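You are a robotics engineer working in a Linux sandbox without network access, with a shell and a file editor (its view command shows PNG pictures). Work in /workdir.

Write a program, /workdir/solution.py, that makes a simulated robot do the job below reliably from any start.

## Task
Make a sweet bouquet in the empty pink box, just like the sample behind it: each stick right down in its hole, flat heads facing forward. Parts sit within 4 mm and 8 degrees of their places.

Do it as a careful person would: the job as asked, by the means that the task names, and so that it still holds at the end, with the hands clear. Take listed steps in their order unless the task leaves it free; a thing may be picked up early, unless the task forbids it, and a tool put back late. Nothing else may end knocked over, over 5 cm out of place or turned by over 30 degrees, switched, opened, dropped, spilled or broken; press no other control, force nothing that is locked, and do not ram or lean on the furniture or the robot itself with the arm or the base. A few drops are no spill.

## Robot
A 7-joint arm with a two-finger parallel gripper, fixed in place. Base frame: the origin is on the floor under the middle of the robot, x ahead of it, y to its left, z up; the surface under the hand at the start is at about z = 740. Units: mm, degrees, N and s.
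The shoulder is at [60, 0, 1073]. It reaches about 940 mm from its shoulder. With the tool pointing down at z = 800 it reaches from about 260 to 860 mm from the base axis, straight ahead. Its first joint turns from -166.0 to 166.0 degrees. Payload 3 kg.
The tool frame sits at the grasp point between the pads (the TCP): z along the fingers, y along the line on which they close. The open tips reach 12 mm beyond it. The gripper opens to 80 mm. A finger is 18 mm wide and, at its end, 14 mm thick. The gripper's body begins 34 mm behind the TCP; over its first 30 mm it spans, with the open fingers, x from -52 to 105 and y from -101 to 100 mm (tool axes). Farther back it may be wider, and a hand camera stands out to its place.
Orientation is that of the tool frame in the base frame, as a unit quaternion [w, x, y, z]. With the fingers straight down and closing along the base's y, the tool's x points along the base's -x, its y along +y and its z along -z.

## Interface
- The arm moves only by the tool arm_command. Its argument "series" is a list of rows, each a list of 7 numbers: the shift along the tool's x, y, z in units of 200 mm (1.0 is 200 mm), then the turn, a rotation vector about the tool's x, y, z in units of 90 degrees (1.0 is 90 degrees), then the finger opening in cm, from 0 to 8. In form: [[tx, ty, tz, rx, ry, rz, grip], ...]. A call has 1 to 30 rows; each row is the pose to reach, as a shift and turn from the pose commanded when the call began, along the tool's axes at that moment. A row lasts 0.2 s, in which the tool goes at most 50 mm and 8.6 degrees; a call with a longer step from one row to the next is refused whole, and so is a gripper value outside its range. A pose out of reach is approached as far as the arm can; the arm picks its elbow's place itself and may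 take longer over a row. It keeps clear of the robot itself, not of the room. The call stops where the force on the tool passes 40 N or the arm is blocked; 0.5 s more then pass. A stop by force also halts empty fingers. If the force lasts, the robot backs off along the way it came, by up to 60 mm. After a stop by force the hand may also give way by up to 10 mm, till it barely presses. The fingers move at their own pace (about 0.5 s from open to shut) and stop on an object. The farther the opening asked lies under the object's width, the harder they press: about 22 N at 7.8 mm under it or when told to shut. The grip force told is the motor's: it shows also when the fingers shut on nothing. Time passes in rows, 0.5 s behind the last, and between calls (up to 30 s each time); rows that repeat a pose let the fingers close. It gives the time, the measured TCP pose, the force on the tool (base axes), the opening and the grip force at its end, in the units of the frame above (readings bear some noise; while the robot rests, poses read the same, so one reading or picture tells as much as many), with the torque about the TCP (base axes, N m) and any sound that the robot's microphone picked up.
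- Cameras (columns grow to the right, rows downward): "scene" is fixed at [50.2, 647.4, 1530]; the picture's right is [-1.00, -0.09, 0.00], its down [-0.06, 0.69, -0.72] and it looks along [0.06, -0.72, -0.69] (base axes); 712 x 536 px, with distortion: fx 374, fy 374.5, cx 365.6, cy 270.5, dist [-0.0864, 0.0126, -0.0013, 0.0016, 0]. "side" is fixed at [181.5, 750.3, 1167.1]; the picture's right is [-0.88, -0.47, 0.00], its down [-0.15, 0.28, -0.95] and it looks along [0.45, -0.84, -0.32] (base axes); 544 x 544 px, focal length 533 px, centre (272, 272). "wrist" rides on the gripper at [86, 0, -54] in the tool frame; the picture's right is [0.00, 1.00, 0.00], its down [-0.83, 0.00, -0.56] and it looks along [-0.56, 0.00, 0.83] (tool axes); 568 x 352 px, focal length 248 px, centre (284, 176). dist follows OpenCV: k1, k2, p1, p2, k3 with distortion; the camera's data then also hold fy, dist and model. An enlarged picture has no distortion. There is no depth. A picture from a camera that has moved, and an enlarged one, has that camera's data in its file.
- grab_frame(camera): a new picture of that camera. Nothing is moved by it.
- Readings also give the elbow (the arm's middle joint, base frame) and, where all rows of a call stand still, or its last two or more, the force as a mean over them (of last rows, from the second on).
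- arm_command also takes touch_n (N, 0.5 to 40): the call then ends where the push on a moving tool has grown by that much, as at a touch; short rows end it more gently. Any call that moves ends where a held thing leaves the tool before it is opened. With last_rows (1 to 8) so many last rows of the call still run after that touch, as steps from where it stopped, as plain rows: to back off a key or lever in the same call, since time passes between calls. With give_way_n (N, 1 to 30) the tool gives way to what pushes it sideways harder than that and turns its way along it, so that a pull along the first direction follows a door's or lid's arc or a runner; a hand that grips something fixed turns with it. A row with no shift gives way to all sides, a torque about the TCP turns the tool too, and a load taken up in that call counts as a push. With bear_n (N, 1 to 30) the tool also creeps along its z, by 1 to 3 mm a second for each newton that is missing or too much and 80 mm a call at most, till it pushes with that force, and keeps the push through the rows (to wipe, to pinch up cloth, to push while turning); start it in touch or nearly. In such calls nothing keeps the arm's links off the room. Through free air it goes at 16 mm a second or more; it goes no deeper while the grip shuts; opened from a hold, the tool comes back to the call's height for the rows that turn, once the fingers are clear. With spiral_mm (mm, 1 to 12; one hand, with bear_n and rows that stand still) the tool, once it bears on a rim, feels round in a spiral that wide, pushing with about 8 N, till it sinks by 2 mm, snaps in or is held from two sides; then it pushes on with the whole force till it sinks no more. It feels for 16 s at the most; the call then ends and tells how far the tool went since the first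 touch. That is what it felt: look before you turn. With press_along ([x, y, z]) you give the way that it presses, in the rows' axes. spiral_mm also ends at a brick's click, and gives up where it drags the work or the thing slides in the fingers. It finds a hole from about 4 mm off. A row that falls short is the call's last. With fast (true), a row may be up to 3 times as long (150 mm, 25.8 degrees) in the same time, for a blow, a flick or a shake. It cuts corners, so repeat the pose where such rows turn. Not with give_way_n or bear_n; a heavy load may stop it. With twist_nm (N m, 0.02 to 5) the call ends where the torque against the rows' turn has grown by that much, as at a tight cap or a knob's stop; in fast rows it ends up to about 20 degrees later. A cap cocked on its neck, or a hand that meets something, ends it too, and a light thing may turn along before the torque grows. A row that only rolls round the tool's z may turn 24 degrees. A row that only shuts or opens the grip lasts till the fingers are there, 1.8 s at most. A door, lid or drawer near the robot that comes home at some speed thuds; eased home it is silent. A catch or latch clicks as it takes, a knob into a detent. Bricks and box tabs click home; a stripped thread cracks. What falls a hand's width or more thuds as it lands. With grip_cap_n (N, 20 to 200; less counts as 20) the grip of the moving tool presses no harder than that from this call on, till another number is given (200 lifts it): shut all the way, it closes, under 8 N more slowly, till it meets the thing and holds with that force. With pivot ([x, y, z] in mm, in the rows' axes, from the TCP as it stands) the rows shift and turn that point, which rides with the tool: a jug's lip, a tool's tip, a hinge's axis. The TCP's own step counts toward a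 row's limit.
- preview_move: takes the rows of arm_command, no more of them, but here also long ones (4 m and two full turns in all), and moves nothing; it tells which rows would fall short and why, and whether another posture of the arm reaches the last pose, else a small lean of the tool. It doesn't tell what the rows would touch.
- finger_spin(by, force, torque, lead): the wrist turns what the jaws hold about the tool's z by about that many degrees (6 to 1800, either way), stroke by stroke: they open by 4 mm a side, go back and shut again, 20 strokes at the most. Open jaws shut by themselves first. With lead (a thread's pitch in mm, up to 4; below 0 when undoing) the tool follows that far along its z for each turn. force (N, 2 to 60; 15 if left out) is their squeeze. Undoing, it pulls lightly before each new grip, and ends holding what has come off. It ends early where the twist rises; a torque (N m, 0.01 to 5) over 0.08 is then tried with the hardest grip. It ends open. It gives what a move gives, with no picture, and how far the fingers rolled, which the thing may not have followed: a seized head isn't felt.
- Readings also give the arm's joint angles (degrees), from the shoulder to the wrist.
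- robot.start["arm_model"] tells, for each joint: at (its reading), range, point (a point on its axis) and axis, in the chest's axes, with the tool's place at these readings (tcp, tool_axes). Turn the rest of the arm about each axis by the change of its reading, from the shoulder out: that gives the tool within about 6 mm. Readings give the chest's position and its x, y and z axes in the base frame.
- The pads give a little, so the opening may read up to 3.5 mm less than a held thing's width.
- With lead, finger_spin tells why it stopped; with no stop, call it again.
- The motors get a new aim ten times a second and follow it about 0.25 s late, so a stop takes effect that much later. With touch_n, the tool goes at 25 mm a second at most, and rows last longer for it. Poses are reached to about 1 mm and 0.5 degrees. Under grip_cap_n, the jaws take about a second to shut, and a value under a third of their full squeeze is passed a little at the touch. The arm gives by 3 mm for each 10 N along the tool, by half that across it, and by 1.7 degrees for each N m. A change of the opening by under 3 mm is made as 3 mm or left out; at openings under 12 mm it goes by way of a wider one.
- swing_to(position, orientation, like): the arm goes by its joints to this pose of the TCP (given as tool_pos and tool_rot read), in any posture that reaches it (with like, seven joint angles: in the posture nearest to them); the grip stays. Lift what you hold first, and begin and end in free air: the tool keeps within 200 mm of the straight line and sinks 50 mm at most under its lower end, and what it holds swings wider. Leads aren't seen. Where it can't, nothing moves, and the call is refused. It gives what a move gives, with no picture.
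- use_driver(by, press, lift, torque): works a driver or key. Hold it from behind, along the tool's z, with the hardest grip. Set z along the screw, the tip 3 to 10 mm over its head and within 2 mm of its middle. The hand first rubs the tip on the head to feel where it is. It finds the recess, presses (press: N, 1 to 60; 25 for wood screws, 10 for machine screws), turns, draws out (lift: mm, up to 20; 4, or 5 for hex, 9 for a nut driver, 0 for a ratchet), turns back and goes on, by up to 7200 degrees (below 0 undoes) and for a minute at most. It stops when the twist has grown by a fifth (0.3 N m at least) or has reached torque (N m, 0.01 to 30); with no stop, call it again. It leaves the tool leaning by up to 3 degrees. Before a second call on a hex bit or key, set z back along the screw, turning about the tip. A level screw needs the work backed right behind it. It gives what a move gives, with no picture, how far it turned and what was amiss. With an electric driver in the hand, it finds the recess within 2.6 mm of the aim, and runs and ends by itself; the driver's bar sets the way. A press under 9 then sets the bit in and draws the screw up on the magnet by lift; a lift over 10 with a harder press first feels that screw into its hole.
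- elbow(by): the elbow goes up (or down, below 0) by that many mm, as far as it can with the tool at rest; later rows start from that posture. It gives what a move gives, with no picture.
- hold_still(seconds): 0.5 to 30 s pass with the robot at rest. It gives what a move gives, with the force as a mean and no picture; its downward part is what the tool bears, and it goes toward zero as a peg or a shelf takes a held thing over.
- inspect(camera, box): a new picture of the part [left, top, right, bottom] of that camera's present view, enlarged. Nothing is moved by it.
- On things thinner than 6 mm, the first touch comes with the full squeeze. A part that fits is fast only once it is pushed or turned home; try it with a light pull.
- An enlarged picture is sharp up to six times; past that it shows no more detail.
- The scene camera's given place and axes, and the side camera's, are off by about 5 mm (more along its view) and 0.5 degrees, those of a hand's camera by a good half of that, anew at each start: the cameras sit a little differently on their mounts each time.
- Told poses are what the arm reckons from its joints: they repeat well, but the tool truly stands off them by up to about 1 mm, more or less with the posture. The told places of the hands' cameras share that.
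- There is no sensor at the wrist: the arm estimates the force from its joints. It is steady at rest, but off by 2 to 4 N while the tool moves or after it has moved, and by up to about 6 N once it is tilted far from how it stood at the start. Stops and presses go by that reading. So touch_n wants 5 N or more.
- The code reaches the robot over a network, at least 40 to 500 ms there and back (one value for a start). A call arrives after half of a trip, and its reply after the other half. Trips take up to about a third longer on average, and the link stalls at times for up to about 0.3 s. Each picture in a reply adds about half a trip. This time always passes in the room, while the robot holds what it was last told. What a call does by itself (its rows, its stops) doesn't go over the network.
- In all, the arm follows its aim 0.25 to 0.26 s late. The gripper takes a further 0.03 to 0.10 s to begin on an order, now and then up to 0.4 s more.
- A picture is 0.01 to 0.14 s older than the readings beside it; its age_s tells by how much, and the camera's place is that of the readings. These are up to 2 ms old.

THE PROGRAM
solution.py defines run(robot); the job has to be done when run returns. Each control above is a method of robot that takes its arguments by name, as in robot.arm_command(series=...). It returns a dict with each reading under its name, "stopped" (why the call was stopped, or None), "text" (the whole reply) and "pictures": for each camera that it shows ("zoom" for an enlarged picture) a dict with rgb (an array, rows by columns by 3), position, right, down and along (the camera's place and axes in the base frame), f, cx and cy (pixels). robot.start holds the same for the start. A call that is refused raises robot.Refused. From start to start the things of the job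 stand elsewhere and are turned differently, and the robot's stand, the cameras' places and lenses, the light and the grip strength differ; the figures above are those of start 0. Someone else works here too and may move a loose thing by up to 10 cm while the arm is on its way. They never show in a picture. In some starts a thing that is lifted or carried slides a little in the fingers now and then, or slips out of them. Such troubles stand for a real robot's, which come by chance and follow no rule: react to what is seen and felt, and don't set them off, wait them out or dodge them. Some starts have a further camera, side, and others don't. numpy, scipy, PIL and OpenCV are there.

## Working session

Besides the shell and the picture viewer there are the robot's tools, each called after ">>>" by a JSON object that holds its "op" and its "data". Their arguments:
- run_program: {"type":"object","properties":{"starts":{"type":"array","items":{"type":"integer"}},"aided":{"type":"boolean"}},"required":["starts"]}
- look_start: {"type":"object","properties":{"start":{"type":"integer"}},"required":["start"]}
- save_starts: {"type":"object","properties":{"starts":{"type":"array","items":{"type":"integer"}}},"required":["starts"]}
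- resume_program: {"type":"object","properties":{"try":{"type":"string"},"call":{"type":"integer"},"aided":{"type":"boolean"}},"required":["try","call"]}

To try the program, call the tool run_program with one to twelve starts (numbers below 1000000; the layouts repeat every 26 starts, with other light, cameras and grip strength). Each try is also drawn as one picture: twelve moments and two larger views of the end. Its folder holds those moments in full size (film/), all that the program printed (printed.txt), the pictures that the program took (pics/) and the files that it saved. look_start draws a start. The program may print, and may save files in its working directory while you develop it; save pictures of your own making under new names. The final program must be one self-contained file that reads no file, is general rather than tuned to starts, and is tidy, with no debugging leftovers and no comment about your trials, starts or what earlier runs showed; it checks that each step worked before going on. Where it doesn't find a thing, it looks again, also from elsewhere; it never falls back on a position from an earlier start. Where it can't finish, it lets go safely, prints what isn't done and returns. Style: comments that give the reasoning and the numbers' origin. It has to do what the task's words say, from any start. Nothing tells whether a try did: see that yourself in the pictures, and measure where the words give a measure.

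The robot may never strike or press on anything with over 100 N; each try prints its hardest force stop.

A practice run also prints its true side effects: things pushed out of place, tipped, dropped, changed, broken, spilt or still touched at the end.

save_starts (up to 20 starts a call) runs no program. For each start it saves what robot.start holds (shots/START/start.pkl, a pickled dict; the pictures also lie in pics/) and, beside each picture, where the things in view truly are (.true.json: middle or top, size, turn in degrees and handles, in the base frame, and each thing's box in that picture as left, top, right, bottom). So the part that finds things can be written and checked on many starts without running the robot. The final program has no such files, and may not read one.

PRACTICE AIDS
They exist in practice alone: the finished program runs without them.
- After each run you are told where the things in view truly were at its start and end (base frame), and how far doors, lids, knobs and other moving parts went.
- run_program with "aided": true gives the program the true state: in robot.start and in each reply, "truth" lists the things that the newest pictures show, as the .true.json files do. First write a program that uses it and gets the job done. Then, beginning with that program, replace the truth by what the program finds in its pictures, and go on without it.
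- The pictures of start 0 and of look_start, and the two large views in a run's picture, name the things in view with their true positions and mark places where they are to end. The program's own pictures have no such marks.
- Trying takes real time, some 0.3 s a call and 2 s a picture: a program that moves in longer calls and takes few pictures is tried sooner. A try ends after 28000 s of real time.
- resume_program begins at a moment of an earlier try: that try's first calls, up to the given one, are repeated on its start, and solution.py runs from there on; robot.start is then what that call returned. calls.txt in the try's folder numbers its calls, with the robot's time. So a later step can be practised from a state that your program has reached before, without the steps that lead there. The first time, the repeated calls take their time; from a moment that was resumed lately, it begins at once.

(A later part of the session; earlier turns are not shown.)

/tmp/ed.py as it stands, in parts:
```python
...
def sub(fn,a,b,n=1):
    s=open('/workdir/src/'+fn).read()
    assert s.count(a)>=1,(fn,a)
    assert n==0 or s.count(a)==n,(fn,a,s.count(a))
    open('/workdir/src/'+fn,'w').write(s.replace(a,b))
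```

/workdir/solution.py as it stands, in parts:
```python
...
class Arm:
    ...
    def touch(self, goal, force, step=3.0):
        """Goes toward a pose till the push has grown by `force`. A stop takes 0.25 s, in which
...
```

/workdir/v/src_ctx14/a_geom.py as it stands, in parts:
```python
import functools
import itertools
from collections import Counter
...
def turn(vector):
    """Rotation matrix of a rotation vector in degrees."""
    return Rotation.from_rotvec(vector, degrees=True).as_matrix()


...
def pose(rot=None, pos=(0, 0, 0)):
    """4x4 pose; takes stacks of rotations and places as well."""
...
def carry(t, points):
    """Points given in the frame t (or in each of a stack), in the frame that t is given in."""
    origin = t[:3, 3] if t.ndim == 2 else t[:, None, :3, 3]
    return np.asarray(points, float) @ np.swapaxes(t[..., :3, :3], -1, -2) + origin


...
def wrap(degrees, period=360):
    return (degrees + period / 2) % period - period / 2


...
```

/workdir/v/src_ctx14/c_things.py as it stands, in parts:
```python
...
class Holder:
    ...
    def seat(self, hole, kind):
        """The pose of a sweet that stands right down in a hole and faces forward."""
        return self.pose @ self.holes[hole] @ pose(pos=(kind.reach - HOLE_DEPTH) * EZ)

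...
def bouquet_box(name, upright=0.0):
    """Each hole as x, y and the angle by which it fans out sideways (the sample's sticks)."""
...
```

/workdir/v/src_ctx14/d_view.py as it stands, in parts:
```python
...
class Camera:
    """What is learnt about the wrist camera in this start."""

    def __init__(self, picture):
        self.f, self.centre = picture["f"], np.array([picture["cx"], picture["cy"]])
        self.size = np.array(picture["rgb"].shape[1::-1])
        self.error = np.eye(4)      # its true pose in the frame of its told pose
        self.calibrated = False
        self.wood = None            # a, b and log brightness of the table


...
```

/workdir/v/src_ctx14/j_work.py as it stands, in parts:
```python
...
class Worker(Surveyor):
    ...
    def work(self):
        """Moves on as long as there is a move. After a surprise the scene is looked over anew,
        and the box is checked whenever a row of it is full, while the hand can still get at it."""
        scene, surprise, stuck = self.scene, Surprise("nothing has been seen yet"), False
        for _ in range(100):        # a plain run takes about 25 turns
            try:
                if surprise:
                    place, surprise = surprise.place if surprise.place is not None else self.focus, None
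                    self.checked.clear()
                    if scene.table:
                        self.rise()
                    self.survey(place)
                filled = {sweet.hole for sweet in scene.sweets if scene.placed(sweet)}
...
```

```bash
cd /workdir && python3 - <<'P'
from ed import sub
sub('a_geom.py','import functools\n','''"""Makes a sweet bouquet in the empty box, just like the sample behind it.

The wrist camera finds the table, the box, the stands and the sweets, and reads from the sample
which sweet belongs in which hole; the box's holes also serve to calibrate that camera. A planner
then chooses one move at a time: a sweet goes straight into the box where a clear grip allows it,
and else by way of a stand or the open table. Each move is checked by eye and by touch. Whatever
is not as expected sends the camera round again, and the plan is made anew from what it sees.

Lengths are in mm, angles in degrees and forces in N. Poses are 4x4 matrices, in the base frame
unless it is said otherwise.
"""
import functools
''')
sub('d_view.py','"""What is learnt about the wrist camera in this start."""','"""What the pictures have told about the wrist camera itself."""')
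sub('j_work.py','# a plain run takes about 25 turns','# 15 sweets at three moves each, and as many again for mishaps')
P
./fin.sh; grep -n -i "trial\|earlier\|start [0-9]\|layout\|debug\|truth\|open(\|pickle\|DEV" solution.py; md5sum solution.py; cp solution.py v/final_042.py
```

```text
2779 solution.py
479:# Colours are told by two log ratios, a = log(red / green) and b = log(green / blue), taken
1230:    def in_the_open(self, points):
2178:        heads = heads[obstacles.in_the_open(heads)]
2252:            limit = 99 if case[3].in_the_open(case[0].pose[:3, 3]) and not self.arm.load else 3
bcbb1a5b2359aac5fe6b3983bf4ee8b2  solution.py
```

>>> {"op": "run_program", "data": {"starts": [208,209,210,211,212,213]}}

```text
start 208: the program ran to its end; ended at 924 s after 408 calls; force stops 0; side effects: none; picture: runs/042_start208/film.png
truly, at the start (base frame, mm): bouquet box middle [535.0, -47.0, 762.0], turned -53.0 degrees; ball lollipop middle [520.0, 284.0, 785.0], turned -87.0 degrees; ball lollipop middle [528.0, 136.0, 785.0], turned -87.0 degrees; swirl lollipop middle [581.0, 286.0, 806.0], turned -87.0 degrees; bow pick middle [586.0, 214.0, 774.0], turned -87.0 degrees; swirl lollipop middle [590.0, 140.0, 806.0], turned -87.0 degrees; toffee pick middle [642.0, 289.0, 831.0], turned -87.0 degrees; star pick middle [646.0, 215.0, 828.0], turned -87.0 degrees; toffee pick middle [649.0, 143.0, 831.0], turned -87.0 degrees; ball lollipop middle [530.0, -269.0, 785.0], turned -95.0 degrees; ball lollipop middle [524.0, -342.0, 785.0], turned -95.0 degrees; ball lollipop middle [517.0, -416.0, 785.0], turned -95.0 degrees; swirl lollipop middle [644.0, -189.0, 746.0], turned 62.0 degrees; swirl lollipop middle [694.0, -168.0,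 746.0], turned -169.0 degrees; star pick middle [652.0, -280.0, 828.0], turned -95.0 degrees; toffee pick middle [639.0, -426.0, 831.0], turned -95.0 degrees
truly, at the end (base frame, mm): bouquet box middle [535.0, -47.0, 762.0], turned -53.0 degrees; ball lollipop middle [547.0, -89.0, 793.0], turned 154.0 degrees; ball lollipop middle [570.0, -120.0, 792.0], turned 152.0 degrees; swirl lollipop middle [562.0, -57.0, 815.0], turned -53.0 degrees; bow pick middle [498.0, -77.0, 783.0], turned 128.0 degrees; swirl lollipop middle [507.0, 16.0, 813.0], turned 128.0 degrees; toffee pick middle [575.0, -21.0, 840.0], turned 127.0 degrees; star pick middle [629.0, -92.0, 833.0], turned 127.0 degrees; toffee pick middle [602.0, -58.0, 839.0], turned 128.0 degrees; ball lollipop middle [524.0, -57.0, 794.0], turned 118.0 degrees; ball lollipop middle [474.0, 5.0, 792.0], turned 134.0 degrees; ball lollipop middle [498.0, -26.0, 793.0], turned 131.0 degrees; swirl lollipop middle [589.0, -92.0, 813.0], turned -52.0 degrees; swirl lollipop middle [533.0, -19.0, 815.0], turned -52.0 degrees; star pick middle [516.0, 55.0, 833.0], turned 127.0 degrees; toffee pick middle [543.0, 20.0, 839.0], turned 127.0 degrees
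The bouquet is made: 15 sweets stand as in the sample.

start 209: the program ran to its end; ended at 1179 s after 475 calls; force stops 0; side effects: none; picture: runs/042_start209/film.png
truly, at the start (base frame, mm): bouquet box middle [563.0, 59.0, 762.0], turned -139.0 degrees; ball lollipop middle [521.0, 411.0, 785.0], turned -87.0 degrees; ball lollipop middle [529.0, 262.0, 785.0], turned -87.0 degrees; swirl lollipop middle [582.0, 413.0, 806.0], turned -87.0 degrees; bow pick middle [587.0, 340.0, 774.0], turned -87.0 degrees; swirl lollipop middle [589.0, 189.0, 746.0], turned -74.0 degrees; toffee pick middle [644.0, 415.0, 831.0], turned -87.0 degrees; star pick middle [647.0, 341.0, 828.0], turned -87.0 degrees; toffee pick middle [655.0, 267.0, 831.0], turned -87.0 degrees; ball lollipop middle [542.0, -108.0, 785.0], turned -90.0 degrees; ball lollipop middle [500.0, -184.0, 753.0], turned 2.0 degrees; ball lollipop middle [402.0, -288.0, 753.0], turned -16.0 degrees; swirl lollipop middle [606.0, -108.0, 806.0], turned -90.0 degrees; swirl lollipop middle [606.0, -256.0, 806.0], turned -90.0 degrees; star pick middle [665.0, -110.0, 828.0], turned -90.0 degrees; toffee pick middle [665.0, -256.0, 831.0], turned -90.0 degrees
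truly, at the end (base frame, mm): bouquet box middle [563.0, 59.0, 762.0], turned -139.0 degrees; ball lollipop middle [582.0, 98.0, 793.0], turned 68.0 degrees; ball lollipop middle [612.0, 123.0, 792.0], turned 142.0 degrees; swirl lollipop middle [555.0, 31.0, 815.0], turned 41.0 degrees; bow pick middle [531.0, 94.0, 783.0], turned 41.0 degrees; swirl lollipop middle [624.0, 92.0, 813.0], turned 41.0 degrees; toffee pick middle [557.0, -8.0, 839.0], turned -139.0 degrees; star pick middle [524.0, -37.0, 833.0], turned 41.0 degrees; toffee pick middle [591.0, 21.0, 840.0], turned -139.0 degrees; ball lollipop middle [552.0, 70.0, 794.0], turned 40.0 degrees; ball lollipop middle [493.0, 19.0, 792.0], turned 140.0 degrees; ball lollipop middle [521.0, 45.0, 793.0], turned -98.0 degrees; swirl lollipop middle [522.0, 2.0, 813.0], turned 41.0 degrees; swirl lollipop middle [592.0, 63.0, 815.0], turned 41.0 degrees; star pick middle [663.0, 84.0, 833.0], turned -139.0 degrees; toffee pick middle [630.0, 56.0, 839.0], turned -139.0 degrees
The bouquet is made: 15 sweets stand as in the sample.

start 210: the program ran to its end; ended at 1191 s after 504 calls; force stops 0; side effects: none; picture: runs/042_start210/film.png
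truly, at the start (base frame, mm): bouquet box middle [646.0, 58.0, 762.0], turned 79.0 degrees; ball lollipop middle [523.0, 403.0, 785.0], turned -84.0 degrees; ball lollipop middle [541.0, 256.0, 785.0], turned -84.0 degrees; swirl lollipop middle [667.0, 488.0, 746.0], turned 72.0 degrees; bow pick middle [593.0, 337.0, 774.0], turned -83.0 degrees; swirl lollipop middle [602.0, 263.0, 806.0], turned -84.0 degrees; toffee pick middle [551.0, 322.0, 810.0], turned 117.0 degrees; star pick middle [654.0, 342.0, 828.0], turned -84.0 degrees; toffee pick middle [690.0, 245.0, 747.0], turned 121.0 degrees; ball lollipop middle [542.0, -108.0, 785.0], turned -90.0 degrees; ball lollipop middle [542.0, -182.0, 785.0], turned -90.0 degrees; ball lollipop middle [417.0, -237.0, 749.0], turned -10.0 degrees; swirl lollipop middle [606.0, -108.0, 806.0], turned -90.0 degrees; swirl lollipop middle [606.0, -256.0, 806.0], turned -90.0 degrees; star pick middle [665.0, -109.0, 828.0], turned -90.0 degrees; toffee pick middle [709.0, -354.0, 747.0], turned 127.0 degrees
truly, at the end (base frame, mm): bouquet box middle [646.0, 58.0, 762.0], turned 79.0 degrees; ball lollipop middle [655.0, 16.0, 793.0], turned 79.0 degrees; ball lollipop middle [648.0, -22.0, 792.0], turned -157.0 degrees; swirl lollipop middle [634.0, 85.0, 815.0], turned 79.0 degrees; bow pick middle [693.0, 50.0, 783.0], turned -102.0 degrees; swirl lollipop middle [618.0, -6.0, 813.0], turned -100.0 degrees; toffee pick middle [590.0, 19.0, 839.0], turned 79.0 degrees; star pick middle [617.0, 158.0, 833.0], turned -101.0 degrees; toffee pick middle [600.0, 69.0, 840.0], turned 79.0 degrees; ball lollipop middle [661.0, 57.0, 794.0], turned -59.0 degrees; ball lollipop middle [676.0, 133.0, 792.0], turned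 -93.0 degrees; ball lollipop middle [670.0, 95.0, 793.0], turned -176.0 degrees; swirl lollipop middle [643.0, 128.0, 813.0], turned -101.0 degrees; swirl lollipop middle [626.0, 37.0, 815.0], turned -100.0 degrees; star pick middle [583.0, -24.0, 833.0], turned -100.0 degrees; toffee pick middle [609.0, 115.0, 839.0], turned 80.0 degrees
The bouquet is made: 15 sweets stand as in the sample.

start 211: the program ran to its end; ended at 1691 s after 717 calls; force stops 0; side effects: none; picture: runs/042_start211/film.png
truly, at the start (base frame, mm): bouquet box middle [478.0, 373.0, 762.0], turned -135.0 degrees; ball lollipop middle [202.0, 672.0, 785.0], turned -52.0 degrees; ball lollipop middle [291.0, 554.0, 785.0], turned -52.0 degrees; swirl lollipop middle [250.0, 708.0, 806.0], turned -52.0 degrees; bow pick middle [296.0, 650.0, 774.0], turned -52.0 degrees; swirl lollipop middle [342.0, 592.0, 806.0], turned -52.0 degrees; toffee pick middle [299.0, 745.0, 831.0], turned -52.0 degrees; star pick middle [345.0, 686.0, 828.0], turned -52.0 degrees; toffee pick middle [388.0, 628.0, 831.0], turned -52.0 degrees; ball lollipop middle [552.0, 268.0, 785.0], turned -42.0 degrees; ball lollipop middle [608.0, 219.0, 785.0], turned -42.0 degrees; ball lollipop middle [535.0, 90.0, 753.0], turned 32.0 degrees; swirl lollipop middle [786.0, 389.0, 746.0], turned -176.0 degrees; swirl lollipop middle [776.0, 224.0, 782.0], turned -130.0 degrees; star pick middle [635.0, 359.0, 828.0], turned -42.0 degrees; toffee pick middle [813.0, 274.0, 747.0], turned -4.0 degrees
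truly, at the end (base frame, mm): bouquet box middle [478.0, 373.0, 762.0], turned -135.0 degrees; ball lollipop middle [495.0, 414.0, 793.0], turned -45.0 degrees; ball lollipop middle [412.0, 328.0, 792.0], turned 43.0 degrees; swirl lollipop middle [505.0, 381.0, 815.0], turned -136.0 degrees; bow pick middle [443.0, 407.0, 783.0], turned 45.0 degrees; swirl lollipop middle [537.0, 411.0, 813.0], turned -135.0 degrees; toffee pick middle [509.0, 338.0, 840.0], turned -135.0 degrees; star pick middle [447.0, 274.0, 833.0], turned -135.0 degrees; toffee pick middle [546.0, 375.0, 839.0], turned -135.0 degrees; ball lollipop middle [467.0, 383.0, 794.0], turned 48.0 degrees; ball lollipop middle [523.0, 440.0, 792.0], turned 125.0 degrees; ball lollipop middle [438.0, 356.0, 793.0], turned -86.0 degrees; swirl lollipop middle [442.0, 314.0, 813.0], turned -134.0 degrees; swirl lollipop middle [473.0, 344.0, 815.0], turned -135.0 degrees; star pick middle [577.0, 406.0, 833.0], turned 45.0 degrees; toffee pick middle [478.0, 305.0, 839.0], turned -135.0 degrees
The bouquet is made: 15 sweets stand as in the sample.

start 212: the program ran to its end; ended at 1145 s after 520 calls; force stops 0; side effects: none; picture: runs/042_start212/film.png
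truly, at the start (base frame, mm): bouquet box middle [614.0, 73.0, 762.0], turned 130.0 degrees; ball lollipop middle [542.0, 424.0, 785.0], turned -97.0 degrees; ball lollipop middle [524.0, 277.0, 785.0], turned -97.0 degrees; swirl lollipop middle [602.0, 416.0, 806.0], turned -97.0 degrees; bow pick middle [594.0, 344.0, 774.0], turned -97.0 degrees; swirl lollipop middle [586.0, 270.0, 806.0], turned -97.0 degrees; toffee pick middle [663.0, 408.0, 831.0], turned -97.0 degrees; star pick middle [654.0, 335.0, 828.0], turned -97.0 degrees; toffee pick middle [742.0, 260.0, 747.0], turned -147.0 degrees; ball lollipop middle [542.0, -108.0, 785.0], turned -90.0 degrees; ball lollipop middle [542.0, -182.0, 785.0], turned -90.0 degrees; ball lollipop middle [464.0, -147.0, 753.0], turned -117.0 degrees; swirl lollipop middle [684.0, -286.0, 746.0], turned 83.0 degrees; swirl lollipop middle [606.0, -256.0, 806.0], turned -90.0 degrees; star pick middle [666.0, -109.0, 828.0], turned -90.0 degrees; toffee pick middle [791.0, -17.0, 747.0], turned 14.0 degrees
truly, at the end (base frame, mm): bouquet box middle [614.0, 73.0, 762.0], turned 130.0 degrees; ball lollipop middle [653.0, 53.0, 793.0], turned -18.0 degrees; ball lollipop middle [575.0, 143.0, 792.0], turned 5.0 degrees; swirl lollipop middle [586.0, 81.0, 815.0], turned -50.0 degrees; bow pick middle [650.0, 104.0, 783.0], turned -50.0 degrees; swirl lollipop middle [646.0, 10.0, 813.0], turned -50.0 degrees; toffee pick middle [610.0, 5.0, 839.0], turned -50.0 degrees; star pick middle [519.0, 113.0, 833.0], turned -50.0 degrees; toffee pick middle [547.0, 79.0, 839.0], turned 130.0 degrees; ball lollipop middle [626.0, 84.0, 794.0], turned 128.0 degrees; ball lollipop middle [678.0, 23.0, 792.0], turned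 134.0 degrees; ball lollipop middle [601.0, 114.0, 793.0], turned -129.0 degrees; swirl lollipop middle [558.0, 114.0, 813.0], turned 130.0 degrees; swirl lollipop middle [617.0, 44.0, 815.0], turned 130.0 degrees; star pick middle [638.0, -29.0, 833.0], turned 131.0 degrees; toffee pick middle [576.0, 44.0, 840.0], turned 130.0 degrees
The bouquet is made: 15 sweets stand as in the sample.

start 213: the program ran to its end; ended at 1478 s after 603 calls; force stops 0; side effects: none; picture: runs/042_start213/film.png
truly, at the start (base frame, mm): bouquet box middle [494.0, 572.0, 762.0], turned -123.0 degrees; ball lollipop middle [216.0, 731.0, 785.0], turned -48.0 degrees; ball lollipop middle [316.0, 621.0, 785.0], turned -48.0 degrees; swirl lollipop middle [262.0, 771.0, 806.0], turned -48.0 degrees; bow pick middle [311.0, 717.0, 774.0], turned -48.0 degrees; swirl lollipop middle [362.0, 662.0, 806.0], turned -48.0 degrees; toffee pick middle [308.0, 811.0, 831.0], turned -48.0 degrees; star pick middle [357.0, 756.0, 828.0], turned -48.0 degrees; toffee pick middle [406.0, 702.0, 831.0], turned -48.0 degrees; ball lollipop middle [566.0, 342.0, 785.0], turned -45.0 degrees; ball lollipop middle [632.0, 216.0, 753.0], turned -144.0 degrees; ball lollipop middle [734.0, 209.0, 753.0], turned 135.0 degrees; swirl lollipop middle [611.0, 387.0, 806.0], turned -45.0 degrees; swirl lollipop middle [746.0, 452.0, 746.0], turned -23.0 degrees; star pick middle [654.0, 428.0, 828.0], turned -45.0 degrees; toffee pick middle [757.0, 324.0, 831.0], turned -45.0 degrees
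truly, at the end (base frame, mm): bouquet box middle [494.0, 572.0, 762.0], turned -123.0 degrees; ball lollipop middle [503.0, 614.0, 793.0], turned 86.0 degrees; ball lollipop middle [524.0, 647.0, 792.0], turned -12.0 degrees; swirl lollipop middle [521.0, 583.0, 815.0], turned 57.0 degrees; bow pick middle [453.0, 598.0, 783.0], turned -123.0 degrees; swirl lollipop middle [471.0, 506.0, 813.0], turned 57.0 degrees; toffee pick middle [560.0, 587.0, 839.0], turned -123.0 degrees; star pick middle [483.0, 469.0, 833.0], turned -123.0 degrees; toffee pick middle [532.0, 543.0, 840.0], turned -123.0 degrees; ball lollipop middle [482.0, 579.0, 794.0], turned 19.0 degrees; ball lollipop middle [437.0, 515.0, 792.0], turned -110.0 degrees; ball lollipop middle [458.0, 547.0, 793.0], turned -18.0 degrees; swirl lollipop middle [545.0, 620.0, 813.0], turned 57.0 degrees; swirl lollipop middle [495.0, 542.0, 815.0], turned 57.0 degrees; star pick middle [584.0, 624.0, 833.0], turned 57.0 degrees; toffee pick middle [507.0, 505.0, 839.0], turned -123.0 degrees
The bouquet is made: 15 sweets stand as in the sample.
```

```bash
cd /workdir && ls runs/042_start208 runs/042_start208/film; grep -n "TRUE worst" -B25 exp_work.py | head -60
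```

```text
runs/042_start208:
calls.txt
film
film.png
pics
printed.txt
solution.py

runs/042_start208/film:
00_0s.png
01_28s.png
02_68s.png
03_95s.png
04_165s.png
05_207s.png
06_298s.png
07_374s.png
08_468s.png
09_583s.png
10_803s.png
11_924s.png
38-        f=getattr(self._r,name)
39-        def call(**k):
40-            self.calls+=1; r=f(**k); CALLS.append((name,k,{a:b for a,b in r.items() if a not in ('pictures','text')})); return r
41-        return call
42-LAST={}
43-def true_things(robot):
44-    T=robot.grab_frame(camera='scene').get('truth')
45-    if isinstance(T,dict): T=T.get('things',T)
46-    return T or []
47-def watch(robot):
48-    if 'truth' not in robot.start: return
49-    T=true_things(robot); old=LAST.get('T'); LAST['T']=T
50-    for t in T if old else []:
51-        d=min([np.linalg.norm(np.subtract(t['centre'],o['centre'])) for o in old if o['name']==t['name']],default=999)
52-        if d>4: print('      TRUE moved',t['name'],t['centre'],'yaw',t['yaw'],'tilt',t['tilt'],round(d))
53-def verdict(robot,sc):
54-    if 'truth' not in robot.start or sc.box.pose is None: return ''
55-    T=true_things(robot); b=[t for t in T if 'box' in t['name']][0]; box=bouquet_box('b'); box.pose=pose(sc.box.pose[:3,:3],(*b['centre'][:2],785)); out=[]; worst=[0,0,0]
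56-    for s in sc.pattern:
57-        seat=box.seat(s.hole,s.kind); c=carry(seat,(s.kind.half[2]-s.kind.reach)/2*EZ)
58-        t=min([t for t in T if t['name'].startswith(s.kind.name)],key=lambda t:np.linalg.norm(t['centre']-c),default=None)
59-        if t is None: out.append(f'{s.hole}:unseen'); continue
60-        e=(t['centre']-c)@box.pose[:3,:3]; dt=t['tilt']-angle_between(seat[:3,2],EZ); dy=0 if s.kind is BALL else wrap(t['yaw']-b['yaw'],180)
61-        print('   TRUE',s.hole,s,e.round(1),'tilt',round(dt,1),'yaw',dy); worst=np.maximum(worst,[np.linalg.norm(e),abs(dt),abs(dy)])
62-        if np.linalg.norm(e)>4 or abs(dy)>6: out.append(f'{s.hole}:{np.linalg.norm(e):.1f}/{dy:.0f}')
63:    return f'TRUE worst {np.round(worst,1)} {out}'
```

View /workdir/runs/042_start211/film.png

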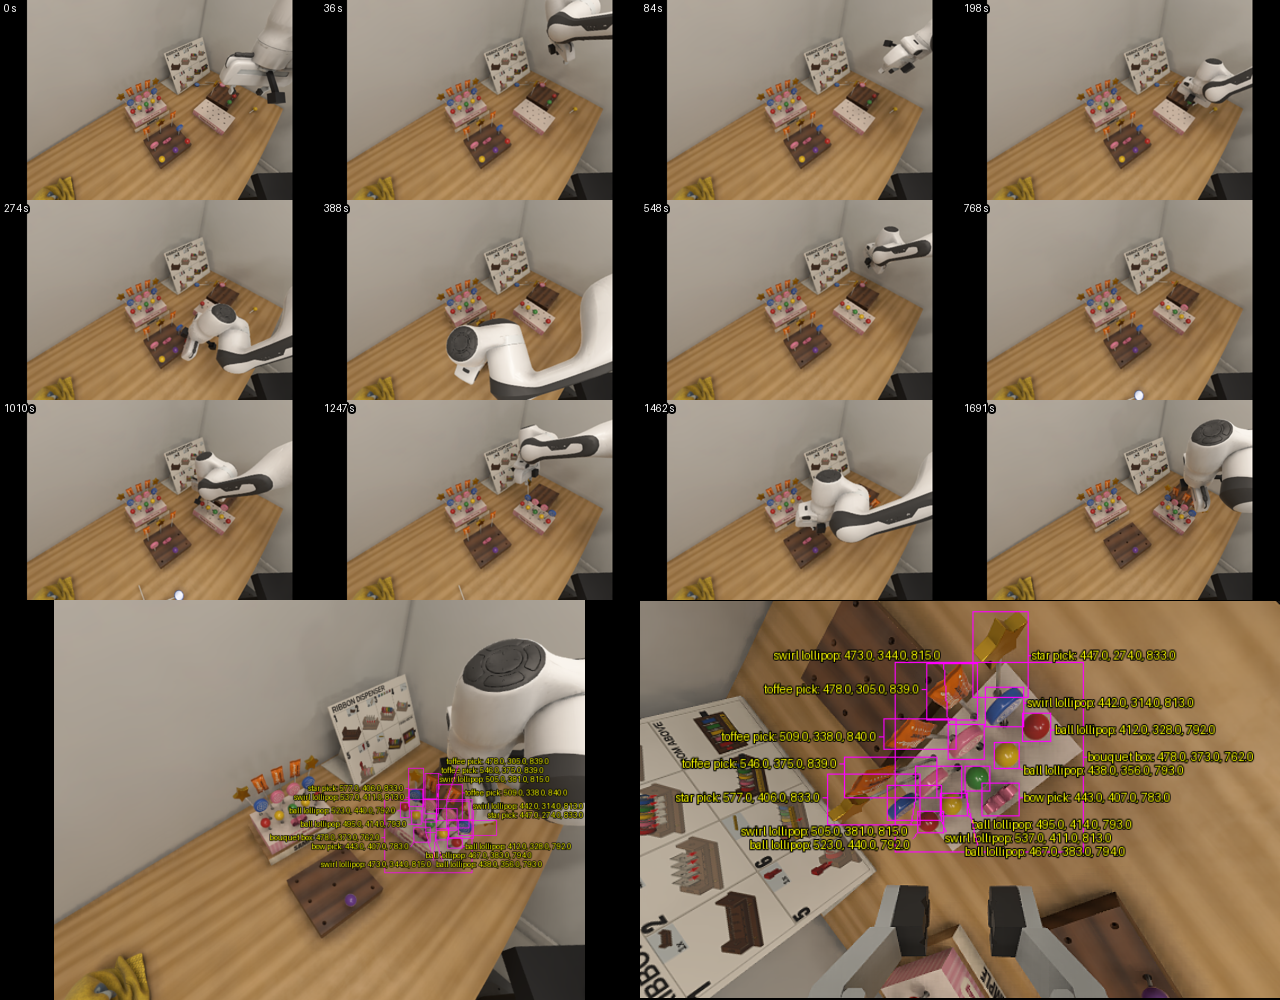

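```bash
cd /workdir && cat > chk.py <<'P'
"""chk.py : checks v/ends.txt (start | box x y yaw | kind x y z yaw ...), the true end places copied from the replies"""
import sys,numpy as np,importlib.util
sp=importlib.util.spec_from_file_location('S','/workdir/v/final_042.py');S=importlib.util.module_from_spec(sp);sp.loader.exec_module(S)
K=dict(b=S.BALL,s=S.SWIRL,w=S.BOW,t=S.TOFFEE,r=S.STAR); want='w'+'b'*5+'s'*4+'rtttr'
for l in open('/workdir/v/ends.txt'):
    p=[x.split() for x in l.split('|')]
    if len(sys.argv)>1 and p[0][0] not in sys.argv[1:]: continue
    bx,by,yaw=map(float,p[1]); T=[(x[0],np.array(list(map(float,x[1:4]))),float(x[4]) if len(x)>4 else 0) for x in p[2:]]
    box=S.bouquet_box('b'); box.pose=S.pose(S.turn(yaw*S.EZ),(bx,by,785)); E=[];Y=[];Z=[];used=set()
    for h,k in enumerate(want):
        kind=K[k]; c=S.carry(box.seat(h,kind),(kind.half[2]-kind.reach)/2*S.EZ)
        i=min((i for i,t in enumerate(T) if t[0]==k),key=lambda i:np.linalg.norm(T[i][1]-c)); used.add(i)
        E.append(np.linalg.norm(T[i][1]-c)); Z.append((T[i][1]-c)[2]); Y.append(0 if k=='b' else abs(S.wrap(T[i][2]-yaw,180)))
    print(p[0][0],len(used),'parts; worst mm %.1f (hole %d), next %.1f; height %.1f..%.1f; worst turn %.0f'%(max(E),np.argmax(E),sorted(E)[-2],min(Z),max(Z),max(Y)),'OK' if max(E)<=4 and max(Y)<=8 and len(used)==15 else 'CHECK')
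P
cat > v/ends.txt <<'E'
208|535 -47 -53|b 547 -89 793|b 570 -120 792|s 562 -57 815 -53|w 498 -77 783 128|s 507 16 813 128|t 575 -21 840 127|r 629 -92 833 127|t 602 -58 839 128|b 524 -57 794|b 474 5 792|b 498 -26 793|s 589 -92 813 -52|s 533 -19 815 -52|r 516 55 833 127|t 543 20 839 127
209|563 59 -139|b 582 98 793|b 612 123 792|s 555 31 815 41|w 531 94 783 41|s 624 92 813 41|t 557 -8 839 -139|r 524 -37 833 41|t 591 21 840 -139|b 552 70 794|b 493 19 792|b 521 45 793|s 522 2 813 41|s 592 63 815 41|r 663 84 833 -139|t 630 56 839 -139
210|646 58 79|b 655 16 793|b 648 -22 792|s 634 85 815 79|w 693 50 783 -102|s 618 -6 813 -100|t 590 19 839 79|r 617 158 833 -101|t 600 69 840 79|b 661 57 794|b 676 133 792|b 670 95 793|s 643 128 813 -101|s 626 37 815 -100|r 583 -24 833 -100|t 609 115 839 80
211|478 373 -135|b 495 414 793|b 412 328 792|s 505 381 815 -136|w 443 407 783 45|s 537 411 813 -135|t 509 338 840 -135|r 447 274 833 -135|t 546 375 839 -135|b 467 383 794|b 523 440 792|b 438 356 793|s 442 314 813 -134|s 473 344 815 -135|r 577 406 833 45|t 478 305 839 -135
212|614 73 130|b 653 53 793|b 575 143 792|s 586 81 815 -50|w 650 104 783 -50|s 646 10 813 -50|t 610 5 839 -50|r 519 113 833 -50|t 547 79 839 130|b 626 84 794|b 678 23 792|b 601 114 793|s 558 114 813 130|s 617 44 815 130|r 638 -29 833 131|t 576 44 840 130
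213|494 572 -123|b 503 614 793|b 524 647 792|s 521 583 815 57|w 453 598 783 -123|s 471 506 813 57|t 560 587 839 -123|r 483 469 833 -123|t 532 543 840 -123|b 482 579 794|b 437 515 792|b 458 547 793|s 545 620 813 57|s 495 542 815 57|r 584 624 833 57|t 507 505 839 -123
E
python3 chk.py; df -h /workdir | tail -1
```

```text
208 15 parts; worst mm 3.4 (hole 12), next 2.8; height -1.8..0.5; worst turn 1 OK
209 15 parts; worst mm 3.8 (hole 12), next 2.5; height -1.8..0.5; worst turn 0 OK
210 15 parts; worst mm 2.7 (hole 11), next 2.6; height -1.8..0.5; worst turn 1 OK
211 15 parts; worst mm 3.7 (hole 7), next 3.2; height -1.8..0.5; worst turn 1 OK
212 15 parts; worst mm 3.2 (hole 11), next 3.0; height -1.8..0.5; worst turn 1 OK
213 15 parts; worst mm 3.7 (hole 12), next 2.8; height -1.8..0.5; worst turn 0 OK
/dev/vda        252G  9.0G   73G  11% /
```

>>> {"op": "run_program", "data": {"starts": [214,215,216,217,218,219]}}

```text
start 214: the program ran to its end; ended at 1496 s after 554 calls; force stops 0; side effects: none; picture: runs/043_start214/film.png
truly, at the start (base frame, mm): bouquet box middle [484.0, 383.0, 762.0], turned 54.0 degrees; ball lollipop middle [235.0, 641.0, 785.0], turned -45.0 degrees; ball lollipop middle [342.0, 538.0, 785.0], turned -45.0 degrees; swirl lollipop middle [279.0, 684.0, 806.0], turned -45.0 degrees; bow pick middle [332.0, 633.0, 774.0], turned -50.0 degrees; swirl lollipop middle [347.0, 620.0, 806.0], turned 123.0 degrees; toffee pick middle [323.0, 727.0, 831.0], turned -45.0 degrees; star pick middle [375.0, 676.0, 828.0], turned -44.0 degrees; toffee pick middle [427.0, 624.0, 831.0], turned -45.0 degrees; ball lollipop middle [571.0, 243.0, 785.0], turned -49.0 degrees; ball lollipop middle [620.0, 187.0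, 785.0], turned -49.0 degrees; ball lollipop middle [763.0, 64.0, 753.0], turned -143.0 degrees; swirl lollipop middle [619.0, 284.0, 806.0], turned -49.0 degrees; swirl lollipop middle [760.0, 291.0, 746.0], turned -137.0 degrees; star pick middle [665.0, 322.0, 828.0], turned -49.0 degrees; toffee pick middle [761.0, 211.0, 831.0], turned -49.0 degrees
truly, at the end (base frame, mm): bouquet box middle [484.0, 383.0, 762.0], turned 54.0 degrees; ball lollipop middle [520.0, 406.0, 793.0], turned 89.0 degrees; ball lollipop middle [543.0, 438.0, 792.0], turned 58.0 degrees; swirl lollipop middle [485.0, 412.0, 815.0], turned -126.0 degrees; bow pick middle [523.0, 356.0, 783.0], turned -126.0 degrees; swirl lollipop middle [430.0, 338.0, 813.0], turned -127.0 degrees; toffee pick middle [448.0, 414.0, 840.0], turned 54.0 degrees; star pick middle [391.0, 337.0, 833.0], turned 54.0 degrees; toffee pick middle [417.0, 372.0, 839.0], turned 54.0 degrees; ball lollipop middle [498.0, 374.0, 794.0], turned 55.0 degrees; ball lollipop middle [450.0, 310.0, 792.0], turned 64.0 degrees; ball lollipop middle [473.0, 342.0, 793.0], turned 96.0 degrees; swirl lollipop middle [511.0, 448.0, 813.0], turned 54.0 degrees; swirl lollipop middle [457.0, 373.0, 815.0], turned 54.0 degrees; star pick middle [501.0, 486.0, 833.0], turned -126.0 degrees; toffee pick middle [475.0, 451.0, 839.0], turned -126.0 degrees
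The bouquet is made: 15 sweets stand as in the sample.

start 215: the program ran to its end; ended at 1538 s after 620 calls; force stops 0; side effects: none; picture: runs/043_start215/film.png
truly, at the start (base frame, mm): bouquet box middle [433.0, 447.0, 762.0], turned -35.0 degrees; ball lollipop middle [155.0, 665.0, 785.0], turned -43.0 degrees; ball lollipop middle [265.0, 565.0, 785.0], turned -43.0 degrees; swirl lollipop middle [198.0, 710.0, 806.0], turned -43.0 degrees; bow pick middle [252.0, 661.0, 774.0], turned -43.0 degrees; swirl lollipop middle [307.0, 611.0, 806.0], turned -43.0 degrees; toffee pick middle [133.0, 764.0, 747.0], turned 137.0 degrees; star pick middle [294.0, 704.0, 828.0], turned -43.0 degrees; toffee pick middle [380.0, 651.0, 747.0], turned 157.0 degrees; ball lollipop middle [531.0, 307.0, 785.0], turned -45.0 degrees; ball lollipop middle [686.0, 147.0, 753.0], turned -149.0 degrees; ball lollipop middle [600.0, 179.0, 749.0], turned -154.0 degrees; swirl lollipop middle [686.0, 355.0, 800.0], turned -96.0 degrees; swirl lollipop middle [680.0, 247.0, 806.0], turned -45.0 degrees; star pick middle [619.0, 393.0, 828.0], turned -45.0 degrees; toffee pick middle [722.0, 289.0, 831.0], turned -45.0 degrees
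truly, at the end (base frame, mm): bouquet box middle [433.0, 447.0, 762.0], turned -35.0 degrees; ball lollipop middle [457.0, 411.0, 793.0], turned 120.0 degrees; ball lollipop middle [359.0, 478.0, 792.0], turned 28.0 degrees; swirl lollipop middle [463.0, 447.0, 815.0], turned 145.0 degrees; bow pick middle [407.0, 408.0, 783.0], turned 146.0 degrees; swirl lollipop middle [386.0, 499.0, 813.0], turned 145.0 degrees; toffee pick middle [500.0, 458.0, 839.0], turned -35.0 degrees; star pick middle [384.0, 538.0, 833.0], turned -34.0 degrees; toffee pick middle [420.0, 513.0, 839.0], turned -35.0 degrees; ball lollipop middle [424.0, 432.0, 794.0], turned -41.0 degrees; ball lollipop middle [489.0, 389.0, 792.0], turned 130.0 degrees; ball lollipop middle [391.0, 456.0, 793.0], turned 12.0 degrees; swirl lollipop middle [498.0, 421.0, 813.0], turned -35.0 degrees; swirl lollipop middle [423.0, 476.0, 815.0], turned -34.0 degrees; star pick middle [536.0, 433.0, 833.0], turned 145.0 degrees; toffee pick middle [462.0, 484.0, 840.0], turned -34.0 degrees
The bouquet is made: 15 sweets stand as in the sample.

start 216: the program ran to its end; ended at 1340 s after 550 calls; force stops 0; side effects: none; picture: runs/043_start216/film.png
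truly, at the start (base frame, mm): bouquet box middle [493.0, 525.0, 762.0], turned -133.0 degrees; ball lollipop middle [183.0, 694.0, 785.0], turned -43.0 degrees; ball lollipop middle [293.0, 594.0, 785.0], turned -43.0 degrees; swirl lollipop middle [226.0, 739.0, 806.0], turned -43.0 degrees; bow pick middle [280.0, 690.0, 774.0], turned -43.0 degrees; swirl lollipop middle [362.0, 643.0, 782.0], turned -166.0 degrees; toffee pick middle [268.0, 783.0, 831.0], turned -43.0 degrees; star pick middle [322.0, 733.0, 828.0], turned -43.0 degrees; toffee pick middle [457.0, 680.0, 747.0], turned 138.0 degrees; ball lollipop middle [566.0, 342.0, 785.0], turned -45.0 degrees; ball lollipop middle [744.0, 183.0, 753.0], turned -105.0 degrees; ball lollipop middle [671.0, 238.0, 785.0], turned -45.0 degrees; swirl lollipop middle [630.0, 473.0, 746.0], turned 128.0 degrees; swirl lollipop middle [715.0, 283.0, 806.0], turned -45.0 degrees; star pick middle [654.0, 429.0, 828.0], turned -45.0 degrees; toffee pick middle [757.0, 324.0, 831.0], turned -45.0 degrees
truly, at the end (base frame, mm): bouquet box middle [493.0, 525.0, 762.0], turned -133.0 degrees; ball lollipop middle [509.0, 565.0, 793.0], turned -107.0 degrees; ball lollipop middle [428.0, 478.0, 792.0], turned -39.0 degrees; swirl lollipop middle [489.0, 496.0, 815.0], turned -133.0 degrees; bow pick middle [458.0, 556.0, 783.0], turned 47.0 degrees; swirl lollipop middle [551.0, 563.0, 813.0], turned 47.0 degrees; toffee pick middle [525.0, 491.0, 840.0], turned -133.0 degrees; star pick middle [466.0, 424.0, 833.0], turned -133.0 degrees; toffee pick middle [494.0, 457.0, 839.0], turned -133.0 degrees; ball lollipop middle [481.0, 534.0, 794.0], turned 19.0 degrees; ball lollipop middle [536.0, 593.0,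 792.0], turned -79.0 degrees; ball lollipop middle [454.0, 506.0, 793.0], turned -14.0 degrees; swirl lollipop middle [459.0, 464.0, 813.0], turned 47.0 degrees; swirl lollipop middle [521.0, 532.0, 815.0], turned -133.0 degrees; star pick middle [590.0, 560.0, 833.0], turned 47.0 degrees; toffee pick middle [560.0, 529.0, 839.0], turned -133.0 degrees
The bouquet is made: 15 sweets stand as in the sample.

start 217: the program ran to its end; ended at 1759 s after 647 calls; force stops 0; side effects: none; picture: runs/043_start217/film.png
truly, at the start (base frame, mm): bouquet box middle [591.0, 391.0, 762.0], turned 83.0 degrees; ball lollipop middle [306.0, 636.0, 785.0], turned -50.0 degrees; ball lollipop middle [403.0, 523.0, 785.0], turned -50.0 degrees; swirl lollipop middle [354.0, 675.0, 806.0], turned -50.0 degrees; bow pick middle [402.0, 619.0, 774.0], turned -50.0 degrees; swirl lollipop middle [515.0, 611.0, 782.0], turned -107.0 degrees; toffee pick middle [402.0, 714.0, 831.0], turned -50.0 degrees; star pick middle [449.0, 657.0, 828.0], turned -50.0 degrees; toffee pick middle [587.0, 569.0, 747.0], turned 84.0 degrees; ball lollipop middle [656.0, 216.0, 785.0], turned -42.0 degrees; ball lollipop middle [710.0, 166.0, 785.0], turned -42.0 degrees; ball lollipop middle [765.0, 117.0, 785.0], turned -42.0 degrees; swirl lollipop middle [834.0, 296.0, 746.0], turned 63.0 degrees; swirl lollipop middle [807.0, 162.0, 806.0], turned -42.0 degrees; star pick middle [740.0, 306.0, 828.0], turned -42.0 degrees; toffee pick middle [850.0, 342.0, 747.0], turned 80.0 degrees
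truly, at the end (base frame, mm): bouquet box middle [591.0, 391.0, 762.0], turned 83.0 degrees; ball lollipop middle [603.0, 349.0, 793.0], turned -2.0 degrees; ball lollipop middle [617.0, 467.0, 792.0], turned -116.0 degrees; swirl lollipop middle [578.0, 417.0, 815.0], turned -97.0 degrees; bow pick middle [640.0, 385.0, 783.0], turned -97.0 degrees; swirl lollipop middle [583.0, 460.0, 813.0], turned -97.0 degrees; toffee pick middle [538.0, 348.0, 839.0], turned -97.0 degrees; star pick middle [535.0, 305.0, 833.0], turned 83.0 degrees; toffee pick middle [551.0, 445.0, 839.0], turned 83.0 degrees; ball lollipop middle [606.0, 390.0, 794.0], turned -89.0 degrees; ball lollipop middle [598.0, 311.0, 792.0], turned -89.0 degrees; ball lollipop middle [612.0, 429.0, 793.0], turned 173.0 degrees; swirl lollipop middle [567.0, 325.0, 813.0], turned -96.0 degrees; swirl lollipop middle [573.0, 369.0, 815.0], turned -97.0 degrees; star pick middle [556.0, 488.0, 833.0], turned -97.0 degrees; toffee pick middle [545.0, 400.0, 840.0], turned 83.0 degrees
The bouquet is made: 15 sweets stand as in the sample.

start 218: the program ran to its end; ended at 545 s after 193 calls; force stops 0; side effects: none; picture: runs/043_start218/film.png
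truly, at the start (base frame, mm): bouquet box middle [563.0, -26.0, 762.0], turned -137.0 degrees; ball lollipop middle [518.0, 308.0, 785.0], turned -88.0 degrees; ball lollipop middle [524.0, 160.0, 785.0], turned -88.0 degrees; swirl lollipop middle [579.0, 309.0, 806.0], turned -88.0 degrees; bow pick middle [582.0, 236.0, 774.0], turned -88.0 degrees; swirl lollipop middle [586.0, 162.0, 806.0], turned -88.0 degrees; toffee pick middle [640.0, 311.0, 831.0], turned -88.0 degrees; star pick middle [643.0, 237.0, 828.0], turned -88.0 degrees; toffee pick middle [645.0, 165.0, 831.0], turned -88.0 degrees; ball lollipop middle [542.0, -208.0, 785.0], turned -90.0 degrees; ball lollipop middle [542.0, -282.0, 785.0], turned -90.0 degrees; ball lollipop middle [504.0, -407.0, 753.0], turned 5.0 degrees; swirl lollipop middle [588.0, -185.0, 800.0], turned -63.0 degrees; swirl lollipop middle [606.0, -356.0, 806.0], turned -90.0 degrees; star pick middle [666.0, -209.0, 828.0], turned -90.0 degrees; toffee pick middle [665.0, -356.0, 831.0], turned -90.0 degrees
truly, at the end (base frame, mm): bouquet box middle [563.0, -26.0, 762.0], turned -137.0 degrees; ball lollipop middle [523.0, -42.0, 793.0], turned 99.0 degrees; ball lollipop middle [495.0, -68.0, 792.0], turned 36.0 degrees; swirl lollipop middle [578.0, 309.0, 806.0], turned -88.0 degrees; bow pick middle [583.0, 236.0, 774.0], turned -88.0 degrees; swirl lollipop middle [586.0, 162.0, 806.0], turned -88.0 degrees; toffee pick middle [640.0, 311.0, 831.0], turned -88.0 degrees; star pick middle [643.0, 237.0, 828.0], turned -88.0 degrees; toffee pick middle [645.0, 165.0, 831.0], turned -88.0 degrees; ball lollipop middle [552.0, -15.0, 794.0], turned 72.0 degrees; ball lollipop middle [610.0, 39.0, 792.0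], turned 49.0 degrees; ball lollipop middle [477.0, 376.0, 749.0], turned 112.0 degrees; swirl lollipop middle [604.0, -282.0, 806.0], turned 90.0 degrees; swirl lollipop middle [606.0, -356.0, 806.0], turned -90.0 degrees; star pick middle [666.0, -209.0, 828.0], turned -90.0 degrees; toffee pick middle [665.0, -356.0, 831.0], turned -90.0 degrees
Not done: the pink bow for hole 0 is not in its place.
Not done: the yellow ball for hole 2 is not in its place.
Not done: the blue swirl for hole 6 is not in its place.
Not done: the pink swirl for hole 7 is not in its place.
Not done: the pink swirl for hole 8 is not in its place.
Not done: the blue swirl for hole 9 is not in its place.
Not done: the gold star for hole 10 is not in its place.
Not done: the orange toffee for hole 11 is not in its place.
Not done: the orange toffee for hole 12 is not in its place.
Not done: the orange toffee for hole 13 is not in its place.
Not done: the gold star for hole 14 is not in its place.

start 219: the program ran to its end; ended at 1614 s after 660 calls; force stops 0; side effects: none; picture: runs/043_start219/film.png
truly, at the start (base frame, mm): bouquet box middle [550.0, 359.0, 762.0], turned 63.0 degrees; ball lollipop middle [244.0, 581.0, 785.0], turned -44.0 degrees; ball lollipop middle [351.0, 478.0, 785.0], turned -44.0 degrees; swirl lollipop middle [288.0, 625.0, 806.0], turned -44.0 degrees; bow pick middle [341.0, 574.0, 774.0], turned -44.0 degrees; swirl lollipop middle [394.0, 523.0, 806.0], turned -44.0 degrees; toffee pick middle [331.0, 668.0, 831.0], turned -44.0 degrees; star pick middle [384.0, 616.0, 828.0], turned -44.0 degrees; toffee pick middle [491.0, 557.0, 747.0], turned -174.0 degrees; ball lollipop middle [637.0, 201.0, 785.0], turned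 -45.0 degrees; ball lollipop middle [689.0, 149.0, 785.0], turned -45.0 degrees; ball lollipop middle [662.0, 35.0, 753.0], turned -55.0 degrees; swirl lollipop middle [637.0, 308.0, 746.0], turned 149.0 degrees; swirl lollipop middle [895.0, 162.0, 753.0], turned -46.0 degrees; star pick middle [725.0, 287.0, 828.0], turned -45.0 degrees; toffee pick middle [881.0, 176.0, 747.0], turned -175.0 degrees
truly, at the end (base frame, mm): bouquet box middle [550.0, 359.0, 762.0], turned 63.0 degrees; ball lollipop middle [581.0, 389.0, 793.0], turned -116.0 degrees; ball lollipop middle [529.0, 282.0, 792.0], turned -122.0 degrees; swirl lollipop middle [546.0, 387.0, 815.0], turned 64.0 degrees; bow pick middle [593.0, 339.0, 783.0], turned -116.0 degrees; swirl lollipop middle [505.0, 306.0, 813.0], turned 64.0 degrees; toffee pick middle [486.0, 337.0, 839.0], turned -117.0 degrees; star pick middle [467.0, 298.0, 833.0], turned -116.0 degrees; toffee pick middle [510.0, 384.0, 840.0], turned 63.0 degrees; ball lollipop middle [564.0, 354.0, 794.0], turned -110.0 degrees; ball lollipop middle [600.0, 423.0, 792.0], turned -127.0 degrees; ball lollipop middle [546.0, 316.0, 793.0], turned 76.0 degrees; swirl lollipop middle [566.0, 427.0, 813.0], turned 63.0 degrees; swirl lollipop middle [524.0, 345.0, 815.0], turned 64.0 degrees; star pick middle [551.0, 466.0, 841.0], turned -117.0 degrees; toffee pick middle [884.0, 185.0, 747.0], turned -171.0 degrees
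Not done: the orange toffee for hole 13 is not in its place.
```

```bash
cd /workdir && cat >> v/ends.txt <<'E'
214|484 383 54|b 520 406 793|b 543 438 792|s 485 412 815 -126|w 523 356 783 -126|s 430 338 813 -127|t 448 414 840 54|r 391 337 833 54|t 417 372 839 54|b 498 374 794|b 450 310 792|b 473 342 793|s 511 448 813 54|s 457 373 815 54|r 501 486 833 -126|t 475 451 839 -126
215|433 447 -35|b 457 411 793|b 359 478 792|s 463 447 815 145|w 407 408 783 146|s 386 499 813 145|t 500 458 839 -35|r 384 538 833 -34|t 420 513 839 -35|b 424 432 794|b 489 389 792|b 391 456 793|s 498 421 813 -35|s 423 476 815 -34|r 536 433 833 145|t 462 484 840 -34
216|493 525 -133|b 509 565 793|b 428 478 792|s 489 496 815 -133|w 458 556 783 47|s 551 563 813 47|t 525 491 840 -133|r 466 424 833 -133|t 494 457 839 -133|b 481 534 794|b 536 593 792|b 454 506 793|s 459 464 813 47|s 521 532 815 -133|r 590 560 833 47|t 560 529 839 -133
217|591 391 83|b 603 349 793|b 617 467 792|s 578 417 815 -97|w 640 385 783 -97|s 583 460 813 -97|t 538 348 839 -97|r 535 305 833 83|t 551 445 839 83|b 606 390 794|b 598 311 792|b 612 429 793|s 567 325 813 -96|s 573 369 815 -97|r 556 488 833 -97|t 545 400 840 83
E
python3 chk.py 214 215 216 217; cat runs/043_start218/printed.txt | head -3; tail -70 runs/043_start218/calls.txt | cut -c1-200; ls runs/043_start218/pics | tail -40
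```

```text
214 15 parts; worst mm 3.9 (hole 12), next 3.4; height -1.8..0.5; worst turn 1 OK
215 15 parts; worst mm 3.4 (hole 7), next 2.8; height -1.8..0.5; worst turn 1 OK
216 15 parts; worst mm 3.1 (hole 12), next 3.0; height -1.8..0.5; worst turn 0 OK
217 15 parts; worst mm 3.3 (hole 12), next 2.9; height -1.8..0.5; worst turn 1 OK
Not done: the pink bow for hole 0 is not in its place.
Not done: the yellow ball for hole 2 is not in its place.
Not done: the blue swirl for hole 6 is not in its place.
124 324.5 s arm_command
125 324.9 s grab_frame
126 327.0 s arm_command
127 327.3 s grab_frame
128 328.9 s arm_command
129 335.6 s arm_command
130 337.1 s arm_command
131 339.1 s arm_command
132 339.4 s grab_frame
133 344.4 s arm_command
134 344.7 s grab_frame
135 346.4 s arm_command
136 351.9 s arm_command
137 353.1 s arm_command
138 355.1 s arm_command
139 357.2 s arm_command
140 364.0 s arm_command
141 365.3 s arm_command
142 365.6 s grab_frame
143 367.5 s arm_command
144 367.9 s grab_frame
145 369.5 s arm_command
146 376.2 s arm_command
147 377.4 s arm_command
148 379.5 s arm_command
149 379.8 s grab_frame
150 390.0 s arm_command
151 394.4 s arm_command
152 396.5 s arm_command
153 398.3 s elbow
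154 398.6 s grab_frame
155 400.3 s arm_command
156 405.5 s arm_command
157 406.8 s arm_command
158 408.8 s arm_command
159 411.7 s arm_command
160 418.6 s arm_command
161 421.6 s arm_command
162 423.6 s arm_command
163 430.5 s arm_command
164 433.2 s arm_command
165 434.9 s arm_command
166 436.4 s arm_command
167 438.6 s arm_command
168 444.2 s arm_command
169 445.9 s elbow
170 446.2 s inspect
171 451.6 s arm_command
172 451.9 s inspect
173 461.9 s arm_command
174 462.3 s grab_frame
175 464.0 s arm_command
176 469.4 s arm_command
177 470.8 s arm_command
178 472.8 s arm_command
179 477.4 s arm_command
180 483.3 s arm_command
181 484.9 s arm_command
182 486.1 s elbow
183 486.4 s grab_frame
184 489.8 s arm_command
185 491.4 s elbow
186 528.2 s arm_command
187 535.0 s arm_command
188 537.3 s arm_command
189 538.6 s arm_command
190 539.9 s arm_command
191 541.9 s arm_command
192 544.0 s arm_command
193 545.3 s elbow
114_wrist.json
114_wrist.png
117_wrist.json
117_wrist.png
122_wrist.json
122_wrist.png
125_wrist.json
125_wrist.png
133_wrist.json
133_wrist.png
136_wrist.json
136_wrist.png
142_wrist.json
142_wrist.png
146_wrist.json
146_wrist.png
154_wrist.json
154_wrist.png
156_wrist.json
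156_wrist.png
162_wrist.json
162_wrist.png
164_wrist.json
164_wrist.png
174_wrist.json
174_wrist.png
176_wrist.json
176_wrist.png
181_wrist.json
181_wrist.png
187_wrist.json
187_wrist.png
205_zoom.json
205_zoom.png
207_zoom.json
207_zoom.png
210_wrist.json
210_wrist.png
219_wrist.json
219_wrist.png
```

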